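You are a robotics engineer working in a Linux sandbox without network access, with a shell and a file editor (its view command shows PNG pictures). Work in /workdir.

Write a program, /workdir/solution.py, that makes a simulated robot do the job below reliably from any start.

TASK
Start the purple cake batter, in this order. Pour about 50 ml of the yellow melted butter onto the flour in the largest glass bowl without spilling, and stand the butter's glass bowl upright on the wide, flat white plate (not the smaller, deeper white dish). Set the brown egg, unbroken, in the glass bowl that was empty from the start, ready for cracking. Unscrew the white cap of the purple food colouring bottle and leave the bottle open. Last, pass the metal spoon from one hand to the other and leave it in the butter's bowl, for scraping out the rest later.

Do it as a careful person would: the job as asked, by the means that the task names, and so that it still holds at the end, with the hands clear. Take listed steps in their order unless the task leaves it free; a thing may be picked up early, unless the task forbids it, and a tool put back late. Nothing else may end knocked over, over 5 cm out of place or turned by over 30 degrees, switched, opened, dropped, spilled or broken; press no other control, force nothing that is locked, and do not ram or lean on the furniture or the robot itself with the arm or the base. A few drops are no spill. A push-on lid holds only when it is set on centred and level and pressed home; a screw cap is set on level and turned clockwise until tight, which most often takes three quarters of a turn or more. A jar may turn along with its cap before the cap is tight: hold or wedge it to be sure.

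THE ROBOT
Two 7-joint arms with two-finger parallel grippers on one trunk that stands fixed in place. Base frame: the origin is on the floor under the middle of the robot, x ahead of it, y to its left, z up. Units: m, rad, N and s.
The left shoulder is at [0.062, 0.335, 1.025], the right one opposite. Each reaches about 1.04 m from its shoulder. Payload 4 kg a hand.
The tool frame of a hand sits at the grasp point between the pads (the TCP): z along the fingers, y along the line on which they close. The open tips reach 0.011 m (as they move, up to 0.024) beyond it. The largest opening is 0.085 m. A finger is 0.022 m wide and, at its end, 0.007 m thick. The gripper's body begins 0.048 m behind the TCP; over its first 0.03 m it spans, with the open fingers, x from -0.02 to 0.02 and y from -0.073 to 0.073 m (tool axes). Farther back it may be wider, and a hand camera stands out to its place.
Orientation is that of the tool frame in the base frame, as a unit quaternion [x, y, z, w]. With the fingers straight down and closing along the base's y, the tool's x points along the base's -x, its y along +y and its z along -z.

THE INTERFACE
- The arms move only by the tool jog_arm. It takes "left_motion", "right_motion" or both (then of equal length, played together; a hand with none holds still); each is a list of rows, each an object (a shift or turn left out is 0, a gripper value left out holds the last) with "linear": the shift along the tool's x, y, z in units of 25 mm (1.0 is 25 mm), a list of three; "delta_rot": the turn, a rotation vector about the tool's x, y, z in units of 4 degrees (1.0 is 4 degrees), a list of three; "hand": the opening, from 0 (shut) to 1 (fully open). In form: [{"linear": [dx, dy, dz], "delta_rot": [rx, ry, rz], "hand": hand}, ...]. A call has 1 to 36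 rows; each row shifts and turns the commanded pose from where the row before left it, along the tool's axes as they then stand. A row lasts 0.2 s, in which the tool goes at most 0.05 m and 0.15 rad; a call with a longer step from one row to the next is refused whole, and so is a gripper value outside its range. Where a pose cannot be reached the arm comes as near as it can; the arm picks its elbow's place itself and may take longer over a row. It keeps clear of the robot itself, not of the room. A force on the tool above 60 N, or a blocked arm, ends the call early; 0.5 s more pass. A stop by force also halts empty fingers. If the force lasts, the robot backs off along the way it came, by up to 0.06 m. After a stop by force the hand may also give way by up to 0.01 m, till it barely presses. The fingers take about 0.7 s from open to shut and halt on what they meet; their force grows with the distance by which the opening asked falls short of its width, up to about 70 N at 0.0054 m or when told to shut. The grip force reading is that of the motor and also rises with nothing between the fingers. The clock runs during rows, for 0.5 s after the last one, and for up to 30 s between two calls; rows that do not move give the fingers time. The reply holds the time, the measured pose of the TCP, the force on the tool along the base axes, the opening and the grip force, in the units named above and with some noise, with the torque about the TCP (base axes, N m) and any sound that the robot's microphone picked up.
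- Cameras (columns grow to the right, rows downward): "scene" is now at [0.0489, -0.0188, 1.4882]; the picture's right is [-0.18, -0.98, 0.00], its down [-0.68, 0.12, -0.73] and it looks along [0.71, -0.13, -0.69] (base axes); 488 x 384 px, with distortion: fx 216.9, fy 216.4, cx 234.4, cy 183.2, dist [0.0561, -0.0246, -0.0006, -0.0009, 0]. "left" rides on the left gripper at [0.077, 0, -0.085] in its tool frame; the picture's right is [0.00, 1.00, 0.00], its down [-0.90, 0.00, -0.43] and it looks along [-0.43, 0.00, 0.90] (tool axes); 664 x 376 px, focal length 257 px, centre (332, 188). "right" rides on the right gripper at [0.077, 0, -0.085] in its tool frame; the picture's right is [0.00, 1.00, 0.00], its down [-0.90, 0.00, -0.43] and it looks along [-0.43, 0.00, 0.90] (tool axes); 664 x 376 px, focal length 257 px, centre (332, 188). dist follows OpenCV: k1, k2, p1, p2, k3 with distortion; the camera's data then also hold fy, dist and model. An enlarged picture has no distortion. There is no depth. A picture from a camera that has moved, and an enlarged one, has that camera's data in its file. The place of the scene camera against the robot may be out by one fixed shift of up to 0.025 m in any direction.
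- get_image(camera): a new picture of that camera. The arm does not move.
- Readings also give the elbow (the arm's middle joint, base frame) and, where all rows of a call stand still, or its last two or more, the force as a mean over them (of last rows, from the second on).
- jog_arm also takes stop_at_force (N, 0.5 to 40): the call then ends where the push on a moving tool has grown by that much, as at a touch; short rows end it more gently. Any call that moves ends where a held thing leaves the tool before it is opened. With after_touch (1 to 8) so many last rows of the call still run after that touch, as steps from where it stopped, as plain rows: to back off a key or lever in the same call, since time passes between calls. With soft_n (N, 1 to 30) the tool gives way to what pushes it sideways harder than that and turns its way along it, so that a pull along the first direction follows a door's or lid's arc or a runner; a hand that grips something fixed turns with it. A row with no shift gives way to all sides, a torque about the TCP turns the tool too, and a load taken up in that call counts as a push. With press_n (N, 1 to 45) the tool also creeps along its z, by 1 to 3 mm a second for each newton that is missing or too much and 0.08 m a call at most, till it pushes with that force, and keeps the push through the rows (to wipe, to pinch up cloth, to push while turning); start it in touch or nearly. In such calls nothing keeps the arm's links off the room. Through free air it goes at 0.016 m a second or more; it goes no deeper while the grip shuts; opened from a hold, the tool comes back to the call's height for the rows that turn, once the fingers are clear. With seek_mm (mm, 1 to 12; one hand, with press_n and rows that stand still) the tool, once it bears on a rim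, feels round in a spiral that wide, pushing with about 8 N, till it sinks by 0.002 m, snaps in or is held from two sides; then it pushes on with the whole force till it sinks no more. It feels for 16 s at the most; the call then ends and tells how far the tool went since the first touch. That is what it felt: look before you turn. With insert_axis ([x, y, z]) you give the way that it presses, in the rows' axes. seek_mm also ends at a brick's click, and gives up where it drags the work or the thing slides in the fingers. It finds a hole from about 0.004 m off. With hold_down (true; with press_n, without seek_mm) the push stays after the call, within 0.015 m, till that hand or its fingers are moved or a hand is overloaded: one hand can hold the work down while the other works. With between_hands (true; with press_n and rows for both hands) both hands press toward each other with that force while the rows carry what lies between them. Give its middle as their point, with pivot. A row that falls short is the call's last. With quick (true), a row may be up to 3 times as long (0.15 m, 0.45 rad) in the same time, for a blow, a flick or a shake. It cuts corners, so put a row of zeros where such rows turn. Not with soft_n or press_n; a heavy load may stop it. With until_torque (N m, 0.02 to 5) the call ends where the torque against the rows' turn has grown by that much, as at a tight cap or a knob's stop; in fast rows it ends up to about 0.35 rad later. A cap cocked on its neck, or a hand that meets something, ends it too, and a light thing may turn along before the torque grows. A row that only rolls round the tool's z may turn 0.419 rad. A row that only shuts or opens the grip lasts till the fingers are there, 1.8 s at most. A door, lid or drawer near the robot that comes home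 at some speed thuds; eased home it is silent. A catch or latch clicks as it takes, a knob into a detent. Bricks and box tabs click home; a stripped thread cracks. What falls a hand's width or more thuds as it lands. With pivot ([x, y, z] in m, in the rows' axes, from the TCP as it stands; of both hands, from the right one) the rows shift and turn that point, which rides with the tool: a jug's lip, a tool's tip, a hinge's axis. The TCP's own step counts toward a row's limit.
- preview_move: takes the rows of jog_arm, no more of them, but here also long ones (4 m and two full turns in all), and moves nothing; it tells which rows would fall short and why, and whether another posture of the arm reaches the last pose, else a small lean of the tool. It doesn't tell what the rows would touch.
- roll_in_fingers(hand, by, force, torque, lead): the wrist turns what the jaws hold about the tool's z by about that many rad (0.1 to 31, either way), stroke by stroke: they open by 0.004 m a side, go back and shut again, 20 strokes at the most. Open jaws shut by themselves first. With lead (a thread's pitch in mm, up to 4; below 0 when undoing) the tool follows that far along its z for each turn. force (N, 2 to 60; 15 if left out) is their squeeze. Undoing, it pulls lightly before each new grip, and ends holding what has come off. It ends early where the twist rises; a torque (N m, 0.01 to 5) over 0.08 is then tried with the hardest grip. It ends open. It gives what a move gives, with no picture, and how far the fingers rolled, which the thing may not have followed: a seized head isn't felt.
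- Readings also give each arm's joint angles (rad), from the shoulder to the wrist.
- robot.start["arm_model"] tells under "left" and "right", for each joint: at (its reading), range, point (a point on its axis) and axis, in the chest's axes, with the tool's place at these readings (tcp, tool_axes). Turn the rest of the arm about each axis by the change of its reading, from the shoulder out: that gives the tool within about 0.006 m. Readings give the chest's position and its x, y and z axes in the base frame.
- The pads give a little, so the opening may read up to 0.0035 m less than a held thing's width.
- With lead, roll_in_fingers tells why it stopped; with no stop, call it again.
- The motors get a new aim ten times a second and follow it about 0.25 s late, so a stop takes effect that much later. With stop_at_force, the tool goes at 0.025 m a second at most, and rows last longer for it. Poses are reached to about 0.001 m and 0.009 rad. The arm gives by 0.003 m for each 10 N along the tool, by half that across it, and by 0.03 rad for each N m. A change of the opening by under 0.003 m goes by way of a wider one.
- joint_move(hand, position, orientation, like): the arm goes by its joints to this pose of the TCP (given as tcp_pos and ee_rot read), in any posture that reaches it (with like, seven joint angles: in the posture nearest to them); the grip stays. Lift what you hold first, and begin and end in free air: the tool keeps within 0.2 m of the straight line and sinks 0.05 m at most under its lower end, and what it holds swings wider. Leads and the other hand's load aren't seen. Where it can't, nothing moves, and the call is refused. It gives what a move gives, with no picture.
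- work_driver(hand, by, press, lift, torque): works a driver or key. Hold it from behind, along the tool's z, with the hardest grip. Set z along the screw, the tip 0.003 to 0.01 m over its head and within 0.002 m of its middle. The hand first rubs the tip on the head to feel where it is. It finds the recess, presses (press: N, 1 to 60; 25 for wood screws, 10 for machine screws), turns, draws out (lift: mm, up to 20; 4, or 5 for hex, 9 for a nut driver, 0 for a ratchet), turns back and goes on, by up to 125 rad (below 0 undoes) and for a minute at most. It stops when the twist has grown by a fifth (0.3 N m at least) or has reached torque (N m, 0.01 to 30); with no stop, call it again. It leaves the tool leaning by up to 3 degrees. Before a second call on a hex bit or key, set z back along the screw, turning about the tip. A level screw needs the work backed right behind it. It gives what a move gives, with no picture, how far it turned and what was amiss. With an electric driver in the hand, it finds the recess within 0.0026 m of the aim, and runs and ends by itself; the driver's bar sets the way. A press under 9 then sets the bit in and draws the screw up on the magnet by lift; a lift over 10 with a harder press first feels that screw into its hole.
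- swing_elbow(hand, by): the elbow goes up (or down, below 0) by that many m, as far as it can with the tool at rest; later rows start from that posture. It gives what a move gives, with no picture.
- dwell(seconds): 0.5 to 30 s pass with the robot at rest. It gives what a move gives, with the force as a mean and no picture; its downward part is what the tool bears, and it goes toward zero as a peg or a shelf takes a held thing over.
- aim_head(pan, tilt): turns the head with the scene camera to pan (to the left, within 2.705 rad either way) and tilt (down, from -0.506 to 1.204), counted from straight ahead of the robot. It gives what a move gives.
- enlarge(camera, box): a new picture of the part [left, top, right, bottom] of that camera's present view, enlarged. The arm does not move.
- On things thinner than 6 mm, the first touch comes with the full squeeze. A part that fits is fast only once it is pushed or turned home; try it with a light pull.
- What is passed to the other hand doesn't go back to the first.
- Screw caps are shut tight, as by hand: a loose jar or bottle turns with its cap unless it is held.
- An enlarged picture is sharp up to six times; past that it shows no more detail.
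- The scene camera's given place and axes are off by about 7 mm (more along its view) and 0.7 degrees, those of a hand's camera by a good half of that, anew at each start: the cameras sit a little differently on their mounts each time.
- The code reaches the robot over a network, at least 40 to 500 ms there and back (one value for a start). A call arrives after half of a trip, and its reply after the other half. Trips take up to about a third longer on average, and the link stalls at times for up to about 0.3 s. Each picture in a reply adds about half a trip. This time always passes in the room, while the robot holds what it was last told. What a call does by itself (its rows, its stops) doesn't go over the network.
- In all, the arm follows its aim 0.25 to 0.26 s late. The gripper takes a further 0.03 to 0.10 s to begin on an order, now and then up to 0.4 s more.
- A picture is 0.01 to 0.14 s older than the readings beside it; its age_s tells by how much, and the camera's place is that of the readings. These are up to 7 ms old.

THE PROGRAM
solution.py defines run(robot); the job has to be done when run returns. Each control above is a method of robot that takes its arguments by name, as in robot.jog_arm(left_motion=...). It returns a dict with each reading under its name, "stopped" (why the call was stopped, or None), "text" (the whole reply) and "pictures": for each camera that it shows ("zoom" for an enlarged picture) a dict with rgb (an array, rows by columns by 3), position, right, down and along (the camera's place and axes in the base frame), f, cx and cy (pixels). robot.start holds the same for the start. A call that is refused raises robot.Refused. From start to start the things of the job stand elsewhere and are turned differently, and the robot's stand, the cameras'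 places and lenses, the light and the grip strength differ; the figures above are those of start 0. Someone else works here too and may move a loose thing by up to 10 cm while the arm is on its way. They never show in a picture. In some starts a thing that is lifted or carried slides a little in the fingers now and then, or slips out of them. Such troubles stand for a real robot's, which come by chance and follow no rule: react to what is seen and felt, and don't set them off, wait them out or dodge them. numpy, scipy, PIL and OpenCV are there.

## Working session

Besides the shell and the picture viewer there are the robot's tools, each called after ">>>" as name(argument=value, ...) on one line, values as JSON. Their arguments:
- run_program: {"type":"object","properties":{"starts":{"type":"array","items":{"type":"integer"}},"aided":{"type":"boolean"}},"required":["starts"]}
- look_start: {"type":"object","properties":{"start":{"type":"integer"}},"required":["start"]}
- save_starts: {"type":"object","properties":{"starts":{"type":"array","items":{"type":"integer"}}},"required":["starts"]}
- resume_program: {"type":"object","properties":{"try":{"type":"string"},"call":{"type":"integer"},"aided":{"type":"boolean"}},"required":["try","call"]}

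Start 0 reads:
time_s: 0.0
left_tcp_pos: [0.3559, 0.1222, 1.1509]
left_ee_rot: [0.0, 1.0, 0.0, 0.0]
left_contact_force: [-0.1, 0.1, 0.3]
left_torque: [0.0, 0.03, 0.04]
left_opening: 0.0853
left_grip_force: 0.1
left_joint angles: [0.422, 0.122, -0.218, 1.395, 0.026, 1.627, 2.503]
left_elbow: [0.1056, 0.3143, 1.4446]
right_tcp_pos: [0.3, -0.2268, 1.2225]
right_ee_rot: [0.0, 1.0, 0.0, 0.0]
right_contact_force: [0.4, 0.7, 0.3]
right_torque: [0.04, 0.04, 0.0]
right_opening: 0.0853
right_grip_force: 0.1
right_joint angles: [1.34, -0.169, 0.735, 1.401, 0.119, 1.864, 2.564]
right_elbow: [0.0522, -0.3967, 1.4363]
chest position: [0.0001, -0.0, 1.0249]
chest axes: [[1.0, -0.0002, 0.0], [0.0002, 1.0, 0.0], [0.0, 0.0, 1.0]]
head pan, tilt: [-0.176, 0.759]
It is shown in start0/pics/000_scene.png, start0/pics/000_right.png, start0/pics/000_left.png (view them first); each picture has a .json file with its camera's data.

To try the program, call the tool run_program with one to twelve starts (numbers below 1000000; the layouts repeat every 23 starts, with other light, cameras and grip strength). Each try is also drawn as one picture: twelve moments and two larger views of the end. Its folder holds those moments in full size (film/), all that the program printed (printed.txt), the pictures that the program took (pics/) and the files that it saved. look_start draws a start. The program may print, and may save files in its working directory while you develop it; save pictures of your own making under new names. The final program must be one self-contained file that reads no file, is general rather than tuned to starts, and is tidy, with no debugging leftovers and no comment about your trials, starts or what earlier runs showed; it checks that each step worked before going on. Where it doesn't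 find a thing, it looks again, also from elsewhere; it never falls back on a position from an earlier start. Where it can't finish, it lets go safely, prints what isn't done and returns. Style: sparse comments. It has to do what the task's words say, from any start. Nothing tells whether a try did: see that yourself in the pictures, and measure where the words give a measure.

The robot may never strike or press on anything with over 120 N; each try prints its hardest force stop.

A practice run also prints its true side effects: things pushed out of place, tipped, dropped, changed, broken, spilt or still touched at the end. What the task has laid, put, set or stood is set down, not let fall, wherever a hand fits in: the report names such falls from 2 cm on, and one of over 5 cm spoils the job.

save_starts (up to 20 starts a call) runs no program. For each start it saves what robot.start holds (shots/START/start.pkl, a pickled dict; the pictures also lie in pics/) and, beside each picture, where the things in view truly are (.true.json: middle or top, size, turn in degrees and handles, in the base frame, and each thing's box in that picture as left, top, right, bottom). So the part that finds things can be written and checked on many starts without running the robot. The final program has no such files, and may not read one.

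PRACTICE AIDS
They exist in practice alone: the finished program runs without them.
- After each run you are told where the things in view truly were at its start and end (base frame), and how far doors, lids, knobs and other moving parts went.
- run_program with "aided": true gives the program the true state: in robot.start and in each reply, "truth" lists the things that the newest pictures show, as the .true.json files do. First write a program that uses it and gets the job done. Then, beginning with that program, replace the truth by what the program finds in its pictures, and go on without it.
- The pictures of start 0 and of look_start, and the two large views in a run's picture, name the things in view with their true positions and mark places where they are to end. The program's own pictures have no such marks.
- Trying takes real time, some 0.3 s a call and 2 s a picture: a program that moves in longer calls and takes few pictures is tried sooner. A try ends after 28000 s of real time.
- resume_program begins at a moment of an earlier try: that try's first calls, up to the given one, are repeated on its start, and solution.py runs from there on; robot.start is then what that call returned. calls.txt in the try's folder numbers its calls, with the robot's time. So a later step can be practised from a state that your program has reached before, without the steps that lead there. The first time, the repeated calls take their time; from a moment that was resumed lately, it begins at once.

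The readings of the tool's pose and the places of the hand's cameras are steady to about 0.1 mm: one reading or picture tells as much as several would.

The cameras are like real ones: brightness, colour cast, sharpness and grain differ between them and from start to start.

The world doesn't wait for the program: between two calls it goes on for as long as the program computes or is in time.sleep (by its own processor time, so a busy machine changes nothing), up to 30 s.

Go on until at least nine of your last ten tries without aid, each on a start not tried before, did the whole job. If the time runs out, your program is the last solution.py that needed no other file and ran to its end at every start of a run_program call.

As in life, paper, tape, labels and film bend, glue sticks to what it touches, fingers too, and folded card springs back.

```bash
cd /workdir; ls -laR . | head -50; cat start0/pics/*.json; nproc; free -g; python3 -c "import cv2, scipy, numpy; print(cv2.__version__, scipy.__version__, numpy.__version__)"; pip list 2>/dev/null
```

```text
.:
total 16
drwxr-xr-x  4 agent agent 4096 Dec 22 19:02 .
drwxr-xr-x 22 root  root  4096 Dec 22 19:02 ..
drwxr-xr-x  2 agent agent 4096 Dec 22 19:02 pics
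drwxr-xr-x  3 agent agent 4096 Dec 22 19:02 start0

./pics:
total 8
drwxr-xr-x 2 agent agent 4096 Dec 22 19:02 .
drwxr-xr-x 4 agent agent 4096 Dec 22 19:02 ..

./start0:
total 12
drwxr-xr-x 3 agent agent 4096 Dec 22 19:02 .
drwxr-xr-x 4 agent agent 4096 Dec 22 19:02 ..
drwxr-xr-x 2 agent agent 4096 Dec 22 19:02 pics

./start0/pics:
total 876
drwxr-xr-x 2 agent agent   4096 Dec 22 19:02 .
drwxr-xr-x 3 agent agent   4096 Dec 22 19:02 ..
-rw-r--r-- 1 agent agent    194 Jan  1  1970 000_left.json
-rw-r--r-- 1 agent agent 290578 Jan  1  1970 000_left.png
-rw-r--r-- 1 agent agent    193 Jan  1  1970 000_right.json
-rw-r--r-- 1 agent agent 330760 Jan  1  1970 000_right.png
-rw-r--r-- 1 agent agent    278 Jan  1  1970 000_scene.json
-rw-r--r-- 1 agent agent 251722 Jan  1  1970 000_scene.png
{"position": [0.2783, 0.123, 1.2354], "right": [-0.0003, 1.0, -0.0011], "down": [0.903, 0.0007, 0.4297], "along": [0.4297, -0.0009, -0.903], "f": 257.2, "cx": 332.0, "cy": 188.0, "age_s": 0.036}{"position": [0.2228, -0.2272, 1.3068], "right": [0.0001, 1.0, 0.0001], "down": [0.9027, -0.0001, 0.4302], "along": [0.4302, 0.0, -0.9027], "f": 257.2, "cx": 332.0, "cy": 188.0, "age_s": 0.027}{"position": [0.0489, -0.0188, 1.4882], "right": [-0.1763, -0.9843, 0.0], "down": [-0.677, 0.1213, -0.7259], "along": [0.7145, -0.128, -0.6878], "f": 216.9, "cx": 234.4, "cy": 183.2, "fy": 216.4, "dist": [0.0561, -0.0246, -0.0006, -0.0009, 0], "model": "radial", "age_s": 0.027}2
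               total        used        free      shared  buff/cache   available
Mem:               3           0           3           0           0           3
Swap:              0           0           0
4.12.0 1.16.1 2.3.5
```

View /workdir/start0/pics/000_scene.png

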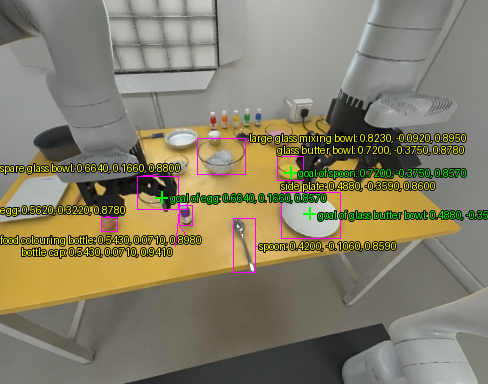

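View /workdir/start0/pics/000_left.png

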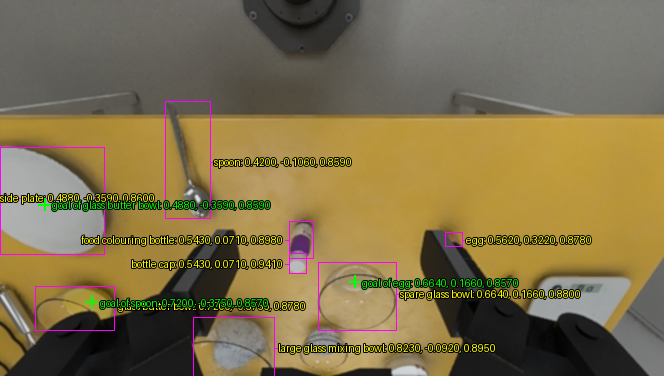

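View /workdir/start0/pics/000_right.png

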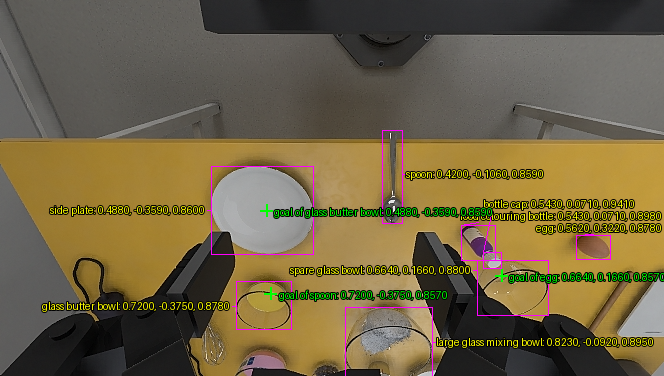

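>>> save_starts(starts=[0,1,2,3,4,5,6,7,8,9,10,11])

```text
shots/0: start.pkl, pics/000_scene.true.json, pics/000_right.true.json, pics/000_left.true.json
shots/1: start.pkl, pics/000_scene.true.json, pics/000_right.true.json, pics/000_left.true.json
shots/2: start.pkl, pics/000_scene.true.json, pics/000_right.true.json, pics/000_left.true.json
shots/3: start.pkl, pics/000_scene.true.json, pics/000_right.true.json, pics/000_left.true.json
shots/4: start.pkl, pics/000_scene.true.json, pics/000_right.true.json, pics/000_left.true.json
shots/5: start.pkl, pics/000_scene.true.json, pics/000_right.true.json, pics/000_left.true.json
shots/6: start.pkl, pics/000_scene.true.json, pics/000_right.true.json, pics/000_left.true.json
shots/7: start.pkl, pics/000_scene.true.json, pics/000_right.true.json, pics/000_left.true.json
shots/8: start.pkl, pics/000_scene.true.json, pics/000_right.true.json, pics/000_left.true.json
shots/9: start.pkl, pics/000_scene.true.json, pics/000_right.true.json, pics/000_left.true.json
shots/10: start.pkl, pics/000_scene.true.json, pics/000_right.true.json, pics/000_left.true.json
shots/11: start.pkl, pics/000_scene.true.json, pics/000_right.true.json, pics/000_left.true.json
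```

>>> look_start(start=1)

```text
time_s: 0.0
left_tcp_pos: [0.3667, 0.0845, 1.1765]
left_ee_rot: [0.0, 1.0, 0.0, 0.0]
left_contact_force: [0.0, 0.0, 0.2]
left_torque: [0.0, 0.01, -0.02]
left_opening: 0.0853
left_grip_force: 0.0
left_joint angles: [0.572, 0.201, -0.134, 1.216, 0.026, 1.726, 2.443]
left_elbow: [0.1358, 0.2873, 1.4366]
right_tcp_pos: [0.3747, -0.2669, 1.15]
right_ee_rot: [0.0, 1.0, 0.0, 0.0]
right_contact_force: [-0.2, -0.1, 0.8]
right_torque: [-0.04, 0.01, -0.02]
right_opening: 0.0852
right_grip_force: 0.1
right_joint angles: [2.04, -0.429, 1.279, 1.538, 0.415, 1.721, 2.419]
right_elbow: [0.1465, -0.4773, 1.4118]
chest position: [-0.0, -0.0001, 1.0248]
chest axes: [[1.0, -0.0002, 0.0], [0.0002, 1.0, 0.0], [0.0, 0.0, 1.0]]
head pan, tilt: [-0.14, 0.771]
pictures: runs/002_start1/pics/000_scene.png, runs/002_start1/pics/000_right.png, runs/002_start1/pics/000_left.png
```

```bash
cd /workdir; cat shots/0/pics/000_scene.true.json; echo; python3 -c "
import pickle
s=pickle.load(open('shots/0/start.pkl','rb'))
for k,v in s.items():
    if k=='pictures':
        for c,p in v.items(): print(c,{a:(b.shape if a=='rgb' else b) for a,b in p.items()})
    else: print(k,':',v)
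"; ls shots/0/pics
```

```text
{"time_s": 0.0, "things": [{"name": "glass butter bowl", "centre": [0.72, -0.375, 0.878], "size": [0.122, 0.122, 0.057], "yaw": -65.0, "tilt": 0, "foot_top_z": [0.85, 0.907], "box": [277, 156, 303, 180]}, {"name": "large glass mixing bowl", "centre": [0.823, -0.092, 0.895], "size": [0.201, 0.201, 0.091], "yaw": 104.0, "tilt": 0, "foot_top_z": [0.85, 0.941], "box": [197, 138, 245, 174]}, {"name": "side plate", "centre": [0.488, -0.359, 0.86], "size": [0.2, 0.197, 0.02], "yaw": -71.0, "tilt": 0, "foot_top_z": [0.85, 0.87], "box": [281, 192, 340, 238]}, {"name": "egg", "centre": [0.562, 0.322, 0.878], "size": [0.043, 0.043, 0.057], "yaw": -130.0, "tilt": 0, "foot_top_z": [0.85, 0.907], "box": [101, 217, 117, 231]}, {"name": "spare glass bowl", "centre": [0.664, 0.166, 0.88], "size": [0.14, 0.14, 0.061], "yaw": 97.0, "tilt": 0, "foot_top_z": [0.85, 0.911], "box": [137, 176, 178, 209]}, {"name": "food colouring bottle", "centre": [0.543, 0.071, 0.898], "size": [0.033, 0.033, 0.096], "yaw": -150.0, "tilt": 0, "foot_top_z": [0.85, 0.946], "box": [179, 205, 192, 225]}, {"name": "spoon", "centre": [0.42, -0.106, 0.859], "size": [0.189, 0.039, 0.018], "yaw": 4.0, "tilt": 0, "foot_top_z": [0.85, 0.868], "handles": [[0.394, -0.108, 0.858]], "box": [233, 218, 255, 272]}, {"name": "bottle cap", "centre": [0.543, 0.071, 0.941], "size": [0.024, 0.024, 0.016], "yaw": -150.0, "tilt": 0, "foot_top_z": [0.933, 0.949], "box": [179, 200, 187, 209]}]}
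stopped : None
text : time_s: 0.0
left_tcp_pos: [0.3559, 0.1222, 1.1509]
left_ee_rot: [0.0, 1.0, 0.0, 0.0]
left_contact_force: [-0.1, 0.1, 0.3]
left_torque: [0.0, 0.03, 0.04]
left_opening: 0.0853
left_grip_force: 0.1
left_joint angles: [0.422, 0.122, -0.218, 1.395, 0.026, 1.627, 2.503]
left_elbow: [0.1056, 0.3143, 1.4446]
right_tcp_pos: [0.3, -0.2268, 1.2225]
right_ee_rot: [0.0, 1.0, 0.0, 0.0]
right_contact_force: [0.4, 0.7, 0.3]
right_torque: [0.04, 0.04, 0.0]
right_opening: 0.0853
right_grip_force: 0.1
right_joint angles: [1.34, -0.169, 0.735, 1.401, 0.119, 1.864, 2.564]
right_elbow: [0.0522, -0.3967, 1.4363]
chest position: [0.0001, -0.0, 1.0249]
chest axes: [[1.0, -0.0002, 0.0], [0.0002, 1.0, 0.0], [0.0, 0.0, 1.0]]
head pan, tilt: [-0.176, 0.759]
time_s : 0.0
left_tcp_pos : [0.3559, 0.1222, 1.1509]
left_ee_rot : [0.0, 1.0, 0.0, 0.0]
left_contact_force : [-0.1, 0.1, 0.3]
left_torque : [0.0, 0.03, 0.04]
left_opening : 0.0853
left_grip_force : 0.1
left_joint angles : [0.422, 0.122, -0.218, 1.395, 0.026, 1.627, 2.503]
left_elbow : [0.1056, 0.3143, 1.4446]
right_tcp_pos : [0.3, -0.2268, 1.2225]
right_ee_rot : [0.0, 1.0, 0.0, 0.0]
right_contact_force : [0.4, 0.7, 0.3]
right_torque : [0.04, 0.04, 0.0]
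right_opening : 0.0853
right_grip_force : 0.1
right_joint angles : [1.34, -0.169, 0.735, 1.401, 0.119, 1.864, 2.564]
right_elbow : [0.0522, -0.3967, 1.4363]
chest position : [0.0001, -0.0, 1.0249]
chest axes : [[1.0, -0.0002, 0.0], [0.0002, 1.0, 0.0], [0.0, 0.0, 1.0]]
head pan, tilt : [-0.176, 0.759]
scene {'position': array([ 0.0489, -0.0188,  1.4882]), 'right': array([-0.1763, -0.9843,  0.    ]), 'down': array([-0.677 ,  0.1213, -0.7259]), 'along': array([ 0.7145, -0.128 , -0.6878]), 'f': 216.9, 'cx': 234.4, 'cy': 183.2, 'fy': 216.4, 'dist': array([ 0.0561, -0.0246, -0.0006, -0.0009,  0.    ]), 'model': 'radial', 'age_s': 0.027, 'rgb': (384, 488, 3)}
right {'position': array([ 0.2228, -0.2272,  1.3068]), 'right': array([1.e-04, 1.e+00, 1.e-04]), 'down': array([ 9.027e-01, -1.000e-04,  4.302e-01]), 'along': array([ 0.4302,  0.    , -0.9027]), 'f': 257.2, 'cx': 332.0, 'cy': 188.0, 'age_s': 0.027, 'rgb': (376, 664, 3)}
left {'position': array([0.2783, 0.123 , 1.2354]), 'right': array([-3.0e-04,  1.0e+00, -1.1e-03]), 'down': array([9.030e-01, 7.000e-04, 4.297e-01]), 'along': array([ 4.297e-01, -9.000e-04, -9.030e-01]), 'f': 257.2, 'cx': 332.0, 'cy': 188.0, 'age_s': 0.036, 'rgb': (376, 664, 3)}
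arm_model : {'left': {'at': [0.42272, 0.122, -0.21869, 1.39522, 0.02653, 1.62717, 2.5035], 'range': [[-3.05433, 3.05433], [-2.19911, 2.19911], [-3.05433, 3.05433], [0.03491, 2.53073], [-3.05433, 3.05433], [-2.04204, 2.04204], [-3.05433, 3.05433]], 'point': [[0.06, 0.33, -0.1284], [0.0622, 0.3349, 0.0], [0.0882, 0.3302, 0.2088], [0.1077, 0.3146, 0.4178], [0.2711, 0.1855, 0.4297], [0.3559, 0.1223, 0.4357], [0.3558, 0.1222, 0.2682]], 'axis': [[0.0, 0.0, -1.0], [0.4102, 0.912, 0.0], [0.111, -0.0499, 0.9926], [0.5968, 0.802, -0.0264], [0.8019, -0.5948, 0.0564], [0.5958, 0.8032, 0.0], [0.0, 0.0, -1.0]], 'slides': [False, False, False, False, False, False, False], 'tcp': [0.3558, 0.1222, 0.1262], 'tool_axes': [[-1.0, 0.0001, 0.0], [0.0001, 1.0, 0.0], [0.0, 0.0, -1.0]]}, 'right': {'at': [1.34006, -0.17, 0.73548, 1.4015, 0.11833, 1.86401, 2.56354], 'range': [[-3.05433, 3.05433], [-2.19911, 2.19911], [-3.05433, 3.05433], [0.03491, 2.53073], [-3.05433, 3.05433], [-2.04204, 2.04204], [-3.05433, 3.05433]], 'point': [[0.06, -0.33, -0.1284], [0.0652, -0.3312, 0.0], [0.0633, -0.3674, 0.2073], [0.0515, -0.3968, 0.4154], [0.215, -0.2828, 0.4765], [0.2999, -0.2273, 0.5072], [0.2999, -0.227, 0.3398]], 'axis': [[0.0, 0.0, 1.0], [-0.9735, 0.2286, 0.0], [0.0387, 0.1648, -0.9856], [-0.5707, 0.8133, 0.1136], [-0.802, -0.5223, -0.2898], [-0.5459, 0.8379, 0.0005], [-0.0004, -0.0009, 1.0]], 'slides': [False, False, False, False, False, False, False], 'tcp': [0.2999, -0.2269, 0.1977], 'tool_axes': [[-1.0, 0.0005, -0.0004], [0.0005, 1.0, 0.0009], [0.0004, 0.0009, -1.0]]}}
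000_left.json
000_left.png
000_left.true.json
000_right.json
000_right.png
000_right.true.json
000_scene.json
000_scene.png
000_scene.true.json
```

```bash
cd /workdir; mkdir -p dev; python3 -c "
import cv2,numpy as np
ims=[cv2.imread(f'shots/{i}/pics/000_scene.png') for i in range(12)]
print([i.shape for i in ims])
ims=[cv2.resize(i,(488,384)) for i in ims]
m=np.vstack([np.hstack(ims[r*4:r*4+4]) for r in range(3)])
cv2.imwrite('dev/m.png',m)
"
```

```text
[(384, 488, 3), (384, 488, 3), (384, 488, 3), (384, 488, 3), (384, 488, 3), (384, 488, 3), (384, 488, 3), (384, 488, 3), (384, 488, 3), (384, 488, 3), (384, 488, 3), (384, 488, 3)]
```

View /workdir/dev/m.png

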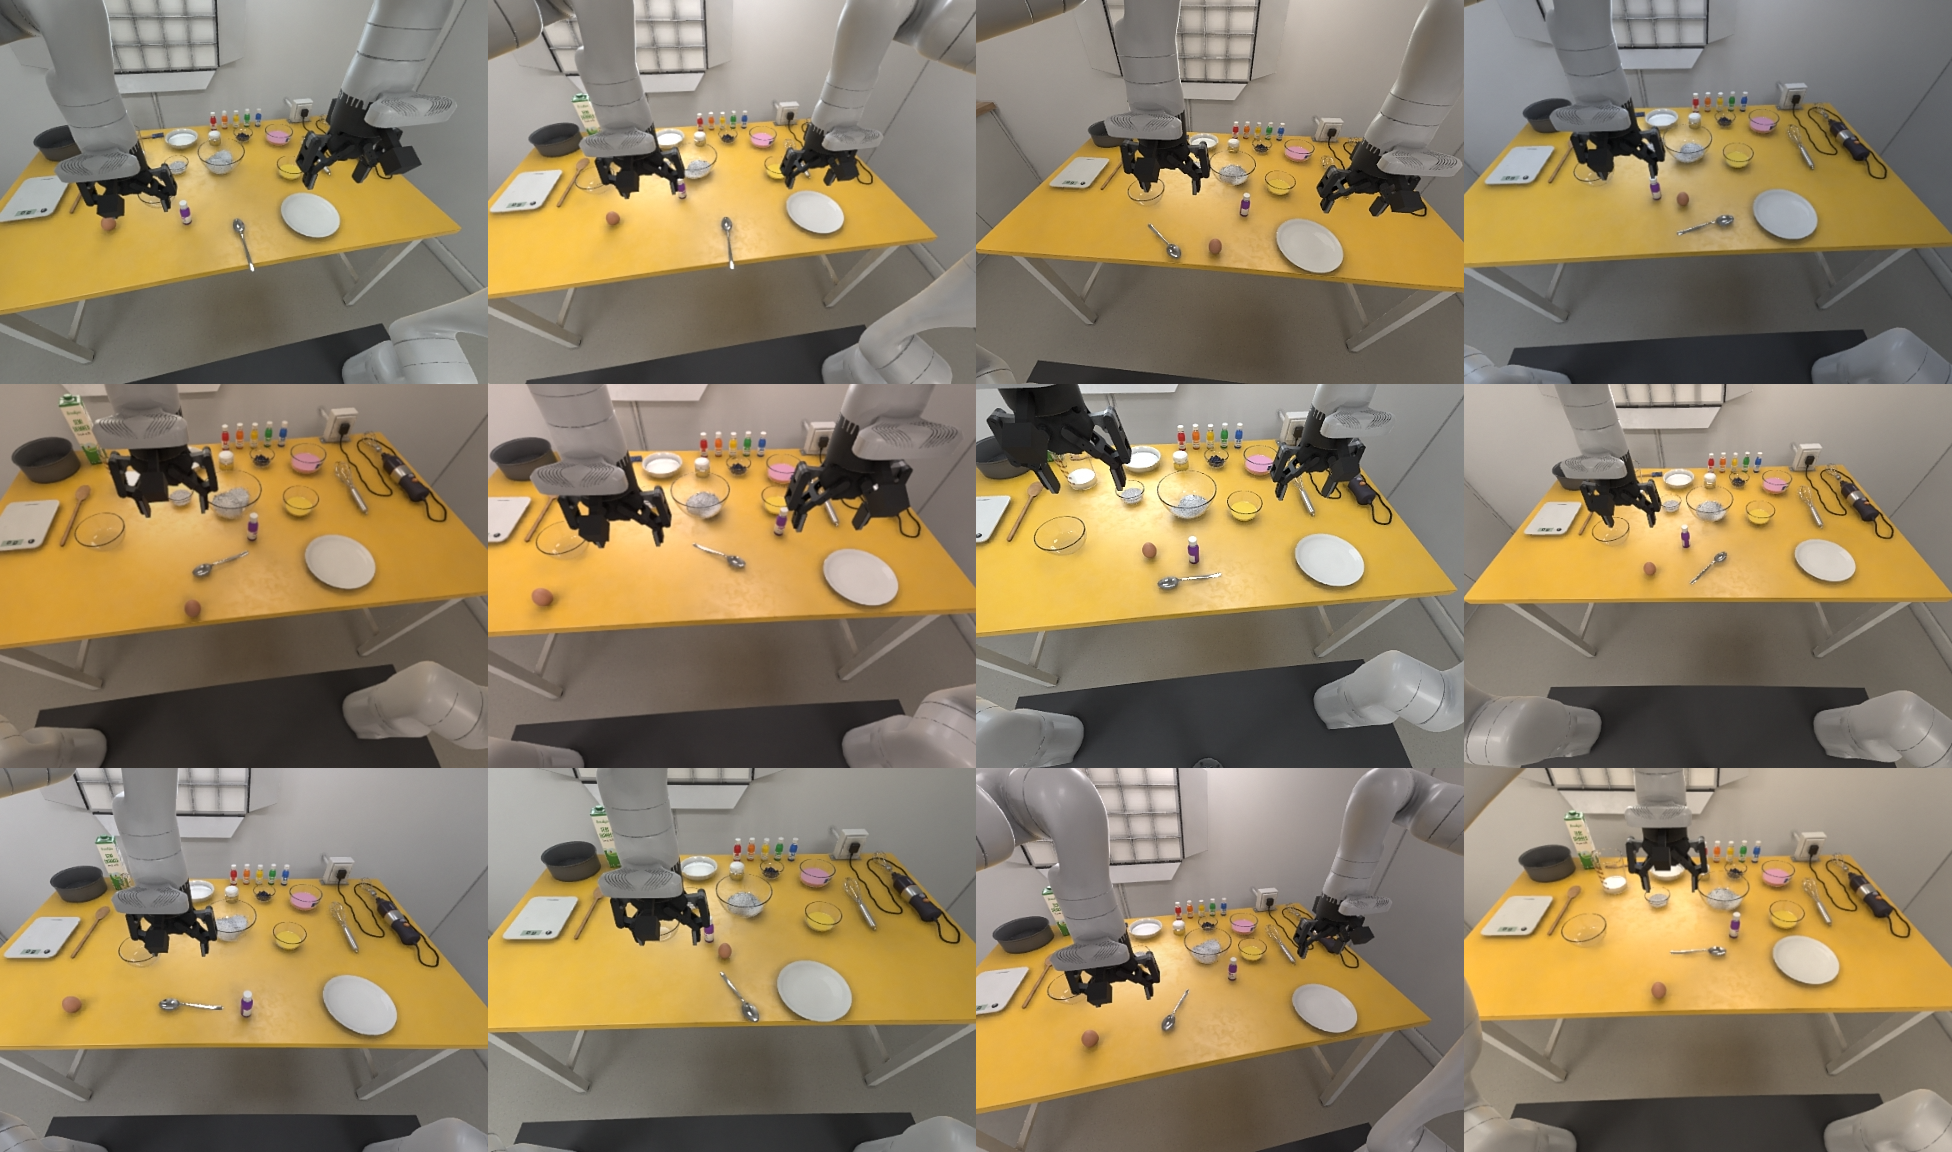

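```bash
cd /workdir; cat > dev/truth.py <<'E'
import json,pickle,glob,sys
import numpy as np
names=None
T={}
for i in range(12):
    d={}
    for c in ['scene','left','right']:
        for t in json.load(open(f'shots/{i}/pics/000_{c}.true.json'))['things']:
            d[t['name']]=t
    T[i]=d
for n in sorted({n for d in T.values() for n in d}):
    print(n)
    for i in T:
        t=T[i].get(n)
        if t: print('  ',i,t['centre'],t['size'],t['yaw'],t['tilt'],t['foot_top_z'],t.get('handles',''))
for i in range(12):
    s=pickle.load(open(f'shots/{i}/start.pkl','rb'))
    print(i,s['left_tcp_pos'],s['right_tcp_pos'],s['left_ee_rot'],s['right_ee_rot'],s['chest position'],s['head pan, tilt'],s['pictures']['scene']['f'],s['pictures']['left']['f'],s['pictures']['right']['f'], s['pictures']['scene']['position'])
    print('    ',s['left_joint angles'],s['right_joint angles'])
E
python3 dev/truth.py
```

```text
bottle cap
   0 [0.543, 0.071, 0.941] [0.024, 0.024, 0.016] -150.0 0 [0.933, 0.949] 
   1 [0.649, 0.06, 0.941] [0.024, 0.024, 0.016] -39.0 0 [0.933, 0.949] 
   2 [0.62, -0.079, 0.941] [0.024, 0.024, 0.016] 10.0 0 [0.933, 0.949] 
   3 [0.566, 0.116, 0.941] [0.024, 0.024, 0.016] -168.0 0 [0.933, 0.949] 
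   4 [0.574, -0.13, 0.941] [0.024, 0.024, 0.016] -41.0 0 [0.933, 0.949] 
   5 [0.663, -0.237, 0.941] [0.024, 0.024, 0.016] -70.0 0 [0.933, 0.949] 
   6 [0.476, -0.007, 0.941] [0.024, 0.024, 0.016] 129.0 0 [0.933, 0.949] 
   7 [0.642, 0.073, 0.941] [0.024, 0.024, 0.016] 105.0 0 [0.933, 0.949] 
   8 [0.39, -0.03, 0.941] [0.024, 0.024, 0.016] 23.0 0 [0.933, 0.949] 
   9 [0.648, 0.029, 0.941] [0.024, 0.024, 0.016] -162.0 0 [0.933, 0.949] 
   10 [0.656, -0.212, 0.941] [0.024, 0.024, 0.016] -144.0 0 [0.933, 0.949] 
   11 [0.642, -0.132, 0.941] [0.024, 0.024, 0.016] -32.0 0 [0.933, 0.949] 
egg
   0 [0.562, 0.322, 0.878] [0.043, 0.043, 0.057] -130.0 0 [0.85, 0.907] 
   1 [0.551, 0.297, 0.878] [0.043, 0.043, 0.057] -4.0 0 [0.85, 0.907] 
   2 [0.452, 0.02, 0.878] [0.043, 0.043, 0.057] -113.0 0 [0.85, 0.907] 
   3 [0.532, 0.022, 0.878] [0.043, 0.043, 0.057] 106.0 0 [0.85, 0.907] 
   4 [0.328, 0.066, 0.878] [0.043, 0.043, 0.057] 102.0 0 [0.85, 0.907] 
   5 [0.426, 0.432, 0.878] [0.043, 0.043, 0.057] -131.0 0 [0.85, 0.907] 
   6 [0.507, 0.127, 0.878] [0.043, 0.043, 0.057] 137.0 0 [0.85, 0.907] 
   7 [0.504, 0.195, 0.878] [0.043, 0.043, 0.057] -80.0 0 [0.85, 0.907] 
   8 [0.405, 0.467, 0.878] [0.043, 0.043, 0.057] 16.0 0 [0.85, 0.907] 
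   9 [0.574, -0.021, 0.878] [0.043, 0.043, 0.057] -68.0 0 [0.85, 0.907] 
   10 [0.473, 0.269, 0.878] [0.043, 0.043, 0.057] -67.0 0 [0.85, 0.907] 
   11 [0.401, 0.113, 0.878] [0.043, 0.043, 0.057] -27.0 0 [0.85, 0.907] 
food colouring bottle
   0 [0.543, 0.071, 0.898] [0.033, 0.033, 0.096] -150.0 0 [0.85, 0.946] 
   1 [0.649, 0.06, 0.898] [0.033, 0.033, 0.096] -39.0 0 [0.85, 0.946] 
   2 [0.62, -0.079, 0.898] [0.033, 0.033, 0.096] 10.0 0 [0.85, 0.946] 
   3 [0.566, 0.116, 0.898] [0.033, 0.033, 0.096] -168.0 0 [0.85, 0.946] 
   4 [0.574, -0.13, 0.898] [0.033, 0.033, 0.096] -41.0 0 [0.85, 0.946] 
   5 [0.663, -0.237, 0.898] [0.033, 0.033, 0.096] -70.0 0 [0.85, 0.946] 
   6 [0.476, -0.007, 0.898] [0.033, 0.033, 0.096] 129.0 0 [0.85, 0.946] 
   7 [0.642, 0.073, 0.898] [0.033, 0.033, 0.096] 105.0 0 [0.85, 0.946] 
   8 [0.39, -0.03, 0.898] [0.033, 0.033, 0.096] 23.0 0 [0.85, 0.946] 
   9 [0.648, 0.029, 0.898] [0.033, 0.033, 0.096] -162.0 0 [0.85, 0.946] 
   10 [0.656, -0.212, 0.898] [0.033, 0.033, 0.096] -144.0 0 [0.85, 0.946] 
   11 [0.642, -0.132, 0.898] [0.033, 0.033, 0.096] -32.0 0 [0.85, 0.946] 
glass butter bowl
   0 [0.72, -0.375, 0.878] [0.122, 0.122, 0.057] -65.0 0 [0.85, 0.907] 
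   1 [0.733, -0.361, 0.878] [0.122, 0.122, 0.057] 156.0 0 [0.85, 0.907] 
   2 [0.771, -0.227, 0.878] [0.122, 0.122, 0.057] -49.0 0 [0.85, 0.907] 
   3 [0.74, -0.199, 0.878] [0.122, 0.122, 0.057] 48.0 0 [0.85, 0.907] 
   4 [0.688, -0.314, 0.878] [0.122, 0.122, 0.057] 53.0 0 [0.85, 0.907] 
   5 [0.79, -0.253, 0.878] [0.122, 0.122, 0.057] 100.0 0 [0.85, 0.907] 
   6 [0.668, -0.196, 0.878] [0.122, 0.122, 0.057] 179.0 0 [0.85, 0.907] 
   7 [0.799, -0.241, 0.878] [0.122, 0.122, 0.057] -169.0 0 [0.85, 0.907] 
   8 [0.684, -0.199, 0.878] [0.122, 0.122, 0.057] 108.0 0 [0.85, 0.907] 
   9 [0.716, -0.361, 0.878] [0.122, 0.122, 0.057] 179.0 0 [0.85, 0.907] 
   10 [0.774, -0.332, 0.878] [0.122, 0.122, 0.057] 90.0 0 [0.85, 0.907] 
   11 [0.708, -0.327, 0.878] [0.122, 0.122, 0.057] -1.0 0 [0.85, 0.907] 
large glass mixing bowl
   0 [0.823, -0.092, 0.895] [0.201, 0.201, 0.091] 104.0 0 [0.85, 0.941] 
   1 [0.8, 0.001, 0.895] [0.201, 0.201, 0.091] -90.0 0 [0.85, 0.941] 
   2 [0.83, -0.027, 0.895] [0.201, 0.201, 0.091] -1.0 0 [0.85, 0.941] 
   3 [0.8, 0.001, 0.895] [0.201, 0.201, 0.091] -90.0 0 [0.85, 0.941] 
   4 [0.72, -0.079, 0.895] [0.201, 0.201, 0.091] 84.0 0 [0.85, 0.941] 
   5 [0.794, 0.022, 0.895] [0.201, 0.201, 0.091] -9.0 0 [0.85, 0.941] 
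   6 [0.713, -0.002, 0.895] [0.201, 0.201, 0.091] -97.0 0 [0.85, 0.941] 
   7 [0.833, -0.024, 0.895] [0.201, 0.201, 0.091] 4.0 0 [0.85, 0.941] 
   8 [0.744, 0.021, 0.895] [0.201, 0.201, 0.091] 78.0 0 [0.85, 0.941] 
   9 [0.807, -0.094, 0.895] [0.201, 0.201, 0.091] 1.0 0 [0.85, 0.941] 
   10 [0.809, -0.143, 0.895] [0.201, 0.201, 0.091] 91.0 0 [0.85, 0.941] 
   11 [0.827, -0.104, 0.895] [0.201, 0.201, 0.091] 13.0 0 [0.85, 0.941] 
side plate
   0 [0.488, -0.359, 0.86] [0.2, 0.197, 0.02] -71.0 0 [0.85, 0.87] 
   1 [0.499, -0.426, 0.86] [0.2, 0.197, 0.02] -15.0 0 [0.85, 0.87] 
   2 [0.497, -0.279, 0.86] [0.2, 0.197, 0.02] 5.0 0 [0.85, 0.87] 
   3 [0.468, -0.31, 0.86] [0.2, 0.197, 0.02] -10.0 0 [0.85, 0.87] 
   4 [0.44, -0.371, 0.86] [0.2, 0.197, 0.02] -169.0 0 [0.85, 0.87] 
   5 [0.461, -0.428, 0.86] [0.2, 0.197, 0.02] 44.0 0 [0.85, 0.87] 
   6 [0.432, -0.416, 0.86] [0.2, 0.197, 0.02] 25.0 0 [0.85, 0.87] 
   7 [0.551, -0.433, 0.86] [0.2, 0.197, 0.02] -1.0 0 [0.85, 0.87] 
   8 [0.416, -0.362, 0.86] [0.2, 0.197, 0.02] 155.0 0 [0.85, 0.87] 
   9 [0.437, -0.265, 0.86] [0.2, 0.197, 0.02] 93.0 0 [0.85, 0.87] 
   10 [0.453, -0.474, 0.86] [0.2, 0.197, 0.02] 14.0 0 [0.85, 0.87] 
   11 [0.517, -0.344, 0.86] [0.2, 0.197, 0.02] 88.0 0 [0.85, 0.87] 
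spare glass bowl
   0 [0.664, 0.166, 0.88] [0.14, 0.14, 0.061] 97.0 0 [0.85, 0.911] 
   1 [0.745, 0.395, 0.88] [0.14, 0.14, 0.061] -94.0 0 [0.85, 0.911] 
   2 [0.665, 0.305, 0.88] [0.14, 0.14, 0.061] 38.0 0 [0.85, 0.911] 
   3 [0.668, 0.344, 0.88] [0.14, 0.14, 0.061] 57.0 0 [0.85, 0.911] 
   4 [0.608, 0.333, 0.88] [0.14, 0.14, 0.061] 4.0 0 [0.85, 0.911] 
   5 [0.613, 0.425, 0.88] [0.14, 0.14, 0.061] 145.0 0 [0.85, 0.911] 
   6 [0.571, 0.384, 0.88] [0.14, 0.14, 0.061] -171.0 0 [0.85, 0.911] 
   7 [0.677, 0.365, 0.88] [0.14, 0.14, 0.061] -97.0 0 [0.85, 0.911] 
   8 [0.604, 0.32, 0.88] [0.14, 0.14, 0.061] -68.0 0 [0.85, 0.911] 
   9 [0.679, 0.194, 0.88] [0.14, 0.14, 0.061] -16.0 0 [0.85, 0.911] 
   10 [0.681, 0.363, 0.88] [0.14, 0.14, 0.061] -29.0 0 [0.85, 0.911] 
   11 [0.632, 0.375, 0.88] [0.14, 0.14, 0.061] 24.0 0 [0.85, 0.911] 
spoon
   0 [0.42, -0.106, 0.859] [0.189, 0.039, 0.018] 4.0 0 [0.85, 0.868] [[0.394, -0.108, 0.858]]
   1 [0.419, -0.093, 0.859] [0.189, 0.039, 0.018] -3.0 0 [0.85, 0.868] [[0.393, -0.092, 0.858]]
   2 [0.475, 0.197, 0.859] [0.189, 0.039, 0.018] -132.0 0 [0.85, 0.868] [[0.493, 0.216, 0.858]]
   3 [0.434, -0.051, 0.859] [0.189, 0.039, 0.018] -77.0 0 [0.85, 0.868] [[0.428, -0.025, 0.858]]
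   4 [0.479, -0.022, 0.859] [0.189, 0.039, 0.018] 112.0 0 [0.85, 0.868] [[0.489, -0.046, 0.858]]
   5 [0.57, -0.027, 0.859] [0.189, 0.039, 0.018] -124.0 0 [0.85, 0.868] [[0.585, -0.005, 0.858]]
   6 [0.402, 0.008, 0.859] [0.189, 0.039, 0.018] 98.0 0 [0.85, 0.868] [[0.406, -0.018, 0.858]]
   7 [0.523, -0.016, 0.859] [0.189, 0.039, 0.018] -45.0 0 [0.85, 0.868] [[0.504, 0.002, 0.858]]
   8 [0.408, 0.133, 0.859] [0.189, 0.039, 0.018] 87.0 0 [0.85, 0.868] [[0.407, 0.107, 0.858]]
   9 [0.426, -0.053, 0.859] [0.189, 0.039, 0.018] -152.0 0 [0.85, 0.868] [[0.449, -0.041, 0.858]]
   10 [0.546, 0.013, 0.859] [0.189, 0.039, 0.018] 150.0 0 [0.85, 0.868] [[0.569, 0.0, 0.858]]
   11 [0.561, -0.002, 0.859] [0.189, 0.039, 0.018] -92.0 0 [0.85, 0.868] [[0.562, 0.024, 0.858]]
0 [0.3559, 0.1222, 1.1509] [0.3, -0.2268, 1.2225] [0.0, 1.0, 0.0, 0.0] [0.0, 1.0, 0.0, 0.0] [0.0001, -0.0, 1.0249] [-0.176, 0.759] 216.9 257.2 257.2 [ 0.0489 -0.0188  1.4882]
     [0.422, 0.122, -0.218, 1.395, 0.026, 1.627, 2.503] [1.34, -0.169, 0.735, 1.401, 0.119, 1.864, 2.564]
1 [0.3667, 0.0845, 1.1765] [0.3747, -0.2669, 1.15] [0.0, 1.0, 0.0, 0.0] [0.0, 1.0, 0.0, 0.0] [-0.0, -0.0001, 1.0248] [-0.14, 0.771] 211.8 257.2 257.2 [ 0.0487 -0.0147  1.4869]
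     [0.572, 0.201, -0.134, 1.216, 0.026, 1.726, 2.443] [2.04, -0.429, 1.279, 1.538, 0.415, 1.721, 2.419]
2 [0.3622, 0.1023, 1.2021] [0.3854, -0.2508, 1.151] [0.0, 1.0, 0.0, 0.0] [0.0, 1.0, 0.0, 0.0] [0.0, 0.0001, 1.0249] [0.087, 0.71] 212.1 257.2 257.2 [0.0533 0.0096 1.4935]
     [0.604, 0.175, -0.051, 1.166, 0.009, 1.803, 2.491] [2.119, -0.374, 1.407, 1.499, 0.372, 1.696, 2.466]
3 [0.3601, 0.1092, 1.1704] [0.2975, -0.5857, 1.15] [0.0, 1.0, 0.0, 0.0] [0.0, 1.0, 0.0, 0.0] [-0.0001, 0.0001, 1.0246] [-0.042, 0.815] 222.5 257.2 257.2 [ 0.0465 -0.0043  1.4823]
     [0.524, 0.148, -0.133, 1.3, 0.019, 1.693, 2.489] [-0.948, 0.087, -0.136, 1.435, 0.012, 1.62, -2.33]
4 [0.3725, 0.0519, 1.1729] [0.2604, -0.6172, 1.2068] [0.0, 1.0, 0.0, 0.0] [0.0, 1.0, 0.0, 0.0] [-0.0001, 0.0001, 1.0249] [-0.122, 0.96] 238.7 257.2 257.2 [ 0.0345 -0.0111  1.4682]
     [0.691, 0.262, -0.047, 1.147, 0.012, 1.733, 2.407] [-0.717, 0.101, 0.291, 1.237, -0.03, 1.806, -2.142]
5 [0.3527, 0.1309, 1.151] [0.3281, -0.1836, 1.1977] [0.0, 1.0, 0.0, 0.0] [0.0, 1.0, 0.0, 0.0] [0.0, -0.0, 1.0246] [-0.054, 0.902] 256.9 257.2 257.2 [ 0.0398 -0.0052  1.4736]
     [0.229, 0.115, -0.422, 1.41, 0.047, 1.625, 2.496] [0.682, -0.01, 0.185, 1.384, 0.002, 1.77, 2.644]
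6 [0.3484, 0.142, 1.2293] [0.3976, -0.2313, 1.1513] [0.0, 1.0, 0.0, 0.0] [0.0, 1.0, 0.0, 0.0] [0.0, 0.0, 1.0249] [-0.112, 0.96] 239.8 257.2 257.2 [ 0.0346 -0.0102  1.4682]
     [0.45, 0.112, -0.148, 1.152, 0.017, 1.88, 2.548] [-0.658, 0.25, -1.227, 1.401, 0.236, 1.651, 2.602]
7 [0.4271, 0.1705, 1.1508] [0.2964, -0.588, 1.151] [0.0, 1.0, 0.0, 0.0] [0.0, 1.0, 0.0, 0.0] [-0.0, -0.0001, 1.0248] [0.0, 0.895] 206.1 257.2 257.2 [4.0600e-02 1.0000e-04 1.4744e+00]
     [-0.005, 0.253, -0.569, 1.272, 0.136, 1.655, 2.602] [-0.794, 0.086, 0.044, 1.433, -0.003, 1.623, -2.306]
8 [0.3594, 0.1118, 1.1509] [0.3128, -0.5719, 1.1757] [0.0, 1.0, 0.0, 0.0] [0.0, 1.0, 0.0, 0.0] [0.0, -0.0, 1.025] [-0.009, 0.803] 229.0 257.2 257.2 [ 4.7500e-02 -9.0000e-04  1.4835e+00]
     [0.578, 0.136, -0.059, 1.375, 0.009, 1.63, 2.506] [-0.625, 0.087, 0.162, 1.353, -0.014, 1.703, -2.358]
9 [0.3657, 0.0877, 1.1509] [0.2635, -0.615, 1.201] [0.0, 1.0, 0.0, 0.0] [0.0, 1.0, 0.0, 0.0] [0.0001, -0.0, 1.0248] [-0.019, 0.845] 251.2 257.2 257.2 [ 0.0445 -0.0019  1.4794]
     [0.667, 0.183, 0.0, 1.318, 0.0, 1.641, 2.475] [-0.525, 0.099, 0.501, 1.265, -0.049, 1.787, -2.128]
10 [0.3617, 0.104, 1.1509] [0.4175, -0.3483, 1.1511] [0.0, 1.0, 0.0, 0.0] [0.001, 1.0, 0.0, 0.001] [-0.0, 0.0001, 1.0247] [-0.173, 0.67] 224.9 257.2 257.2 [ 0.0544 -0.0194  1.498 ]
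     [0.595, 0.152, -0.054, 1.356, 0.009, 1.634, 2.492] [2.03, -0.56, 1.342, 1.438, 0.56, 1.803, 2.557]
11 [0.4564, 0.0568, 1.1819] [0.2659, -0.6133, 1.1511] [0.0, 1.0, 0.0, 0.0] [0.0, 1.0, 0.0, 0.0] [0.0001, 0.0002, 1.0249] [-0.031, 0.853] 237.8 257.2 257.2 [ 0.0437 -0.0031  1.4784]
     [0.555, 0.442, -0.094, 0.853, 0.042, 1.847, 2.513] [-0.923, 0.086, 0.026, 1.433, -0.002, 1.623, -2.192]
```

```bash
cd /workdir; cat > solution.py <<'E'
import numpy as np, os, sys, time, pickle
from scipy.spatial.transform import Rotation as Rot
DOWN = np.diag([-1.,1,-1])
def run(robot):
    print(os.getcwd(), sys.version, [m for m in dir(robot) if not m.startswith('_')])
    st = dict(robot.start)
    print(st.keys())
    def go(hand,p,R):
        p0=np.array(st[hand+'_tcp_pos']);R0=Rot.from_quat(st[hand+'_ee_rot']).as_matrix()
        rv=Rot.from_matrix(R0.T@R).as_rotvec()
        n=int(max(np.linalg.norm(p-p0)/0.04,np.linalg.norm(rv)/0.13))+1
        rows=[]
        for i in range(n):
            Ri=R0@Rot.from_rotvec(rv*i/n).as_matrix()
            rows.append(dict(linear=list(Ri.T@(p-p0)/n/0.025),delta_rot=list(rv/n/np.radians(4))))
        print('preview',robot.preview_move(**{hand+'_motion':rows})['text'])
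        r=robot.jog_arm(**{hand+'_motion':rows}); st.update(r)
        print(n, p, r['text'], list(r['pictures']), list(r))
    go('right',np.array([0.62,-0.375,1.03]),DOWN)
    r=robot.get_image(camera='right'); print(r['text'], r.get('truth'))
    r=robot.enlarge(camera='right',box=[232,130,432,330]); print(r['text'], {k:(v.shape if k=='rgb' else v) for k,v in r['pictures']['zoom'].items()})
    go('left',np.array([0.35,0.45,1.15]),DOWN)
    go('right',np.array([0.35,-0.55,1.15]),DOWN)
    r=robot.get_image(camera='scene')
    for b in ([185,120,265,185],[265,140,325,190],[160,190,220,235],[215,210,285,280],[125,165,195,215]):
        r=robot.enlarge(camera='scene',box=b)
        print({k:(v.shape if k=='rgb' else v) for k,v in r['pictures']['zoom'].items()})
    for s in (0.5,2,5,5,10,10,30,30):
        r=robot.dwell(seconds=s); print(s,r['time_s'],r['right_contact_force'],r['right_torque'],r['left_contact_force'])
    print(r['text'])
E
```

```text
(no output)
```

>>> run_program(starts=[0], aided=true)

```text
start 0: the program ran to its end; ended at 110 s after 22 calls; force stops 0; side effects: none; picture: runs/003_start0/film.png
truly, at the start (base frame, m): glass butter bowl middle [0.72, -0.375, 0.878], turned -65.0 degrees; large glass mixing bowl middle [0.823, -0.092, 0.895], turned 104.0 degrees; side plate middle [0.488, -0.359, 0.86], turned -71.0 degrees; egg middle [0.562, 0.322, 0.878], turned -130.0 degrees; spare glass bowl middle [0.664, 0.166, 0.88], turned 97.0 degrees; food colouring bottle middle [0.543, 0.071, 0.898], turned -150.0 degrees; spoon middle [0.42, -0.106, 0.859], turned 4.0 degrees; bottle cap middle [0.543, 0.071, 0.941], turned -150.0 degrees
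truly, at the end (base frame, m): glass butter bowl middle [0.72, -0.375, 0.878], turned -65.0 degrees; large glass mixing bowl middle [0.823, -0.092, 0.895], turned 104.0 degrees; side plate middle [0.488, -0.359, 0.86], turned -71.0 degrees; egg middle [0.562, 0.322, 0.878], turned -130.0 degrees; spare glass bowl middle [0.664, 0.166, 0.88], turned 97.0 degrees; food colouring bottle middle [0.543, 0.071, 0.898], turned -150.0 degrees; spoon middle [0.42, -0.106, 0.859], turned 4.0 degrees; kitchen scale tare button middle [0.669, 0.555, 0.869], slid to -0.0 (shut 0.0, open 0.002)
truly, parts that move: fast button slides from 0 (shut) to 3 (open) mm: -0 at the start, -0 to -0 on the way, -0 at the end; slow button slides from 0 (shut) to 3 (open) mm: -0 at the start, -0 to -0 on the way, -0 at the end; kitchen scale tare button slides from 0 (shut) to 2 (open) mm: -0 at the start, -0 to -0 on the way, -0 at the end
,  0.1212, -0.7259]), 'along': array([ 0.7145, -0.1279, -0.6878]), 'f': 1289.6, 'cx': 299.4, 'cy': 374.7, 'age_s': 0.032, 'rgb': (385, 488, 3)}
{'position': array([ 0.0489, -0.0187,  1.4882]), 'right': array([-0.1761, -0.9844,  0.    ]), 'down': array([-0.6771,  0.1212, -0.7259]), 'along': array([ 0.7145, -0.1279, -0.6878]), 'f': 1670.8, 'cx': -219.8, 'cy': 332.4, 'age_s': 0.048, 'rgb': (385, 488, 3)}
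{'position': array([ 0.0489, -0.0187,  1.4882]), 'right': array([-0.1761, -0.9844,  0.    ]), 'down': array([-0.6771,  0.1212, -0.7259]), 'along': array([ 0.7145, -0.1279, -0.6878]), 'f': 1779.7, 'cx': 605.7, 'cy': -47.6, 'age_s': 0.031, 'rgb': (385, 488, 3)}
{'position': array([ 0.0489, -0.0187,  1.4882]), 'right': array([-0.1761, -0.9844,  0.    ]), 'down': array([-0.6771,  0.1211, -0.7259]), 'along': array([ 0.7145, -0.1278, -0.6878]), 'f': 1204.8, 'cx': 157.5, 'cy': -148.8, 'age_s': 0.038, 'rgb': (385, 488, 3)}
{'position': array([ 0.0489, -0.0187,  1.4882]), 'right': array([-0.1761, -0.9844,  0.    ]), 'down': array([-0.6771,  0.1211, -0.7259]), 'along': array([ 0.7145, -0.1278, -0.6878]), 'f': 1543.0, 'cx': 767.4, 'cy': 144.1, 'age_s': 0.031, 'rgb': (385, 488, 3)}
0.5 13.2 [-0.7, -0.3, -0.2] [0.0, 0.01, 0.0] [1.0, -0.7, -0.2]
2 15.9 [0.2, 0.1, 0.0] [0.03, -0.01, -0.03] [0.2, 0.0, 0.3]
5 21.5 [-0.1, -0.1, -0.8] [-0.01, -0.01, -0.01] [-0.5, -0.8, 0.4]
5 27.2 [-0.7, -0.4, 0.5] [0.0, 0.0, 0.03] [0.0, 0.4, -0.6]
10 37.9 [0.5, -0.3, 1.3] [0.01, 0.01, -0.02] [0.4, -0.1, -0.6]
10 48.5 [0.1, -0.4, 0.6] [0.0, -0.02, 0.01] [-0.4, 0.0, -0.2]
30 79.2 [-0.2, -0.2, 0.0] [0.01, 0.01, 0.01] [-0.9, 0.1, -0.5]
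30 109.8 [-0.2, 0.1, 0.0] [0.02, 0.0, 0.01] [-0.2, 0.6, -0.6]
time_s: 109.8
left_tcp_pos: [0.3497, 0.4495, 1.15]
left_ee_rot: [0.0, 1.0, 0.0, 0.0]
left_contact_force: [-0.2, 0.6, -0.6]
left_mean force: [0.01, 0.01, -0.02]
left_torque: [-0.04, -0.03, 0.01]
left_opening: 0.0853
left_grip_force: 0.0
left_joint angles: [1.386, -0.398, 1.258, 1.555, 0.38, 1.705, 3.044]
left_elbow: [0.0398, 0.4877, 1.416]
right_tcp_pos: [0.3502, -0.5515, 1.1476]
right_ee_rot: [0.0, 1.0, 0.001, 0.0]
right_contact_force: [-0.2, 0.1, 0.0]
right_mean force: [-0.05, 0.0, 0.02]
right_torque: [0.02, 0.0, 0.01]
right_opening: 0.0853
right_grip_force: 0.2
right_joint angles: [-1.553, 0.653, -1.796, 1.377, 0.665, 1.861, 3.063]
right_elbow: [0.0467, -0.5809, 1.3658]
chest position: [0.0001, -0.0, 1.0249]
chest axes: [[1.0, 0.0, 0.0], [0.0, 1.0, 0.0], [0.0, 0.0, 1.0]]
head pan, tilt: [-0.176, 0.759]
```

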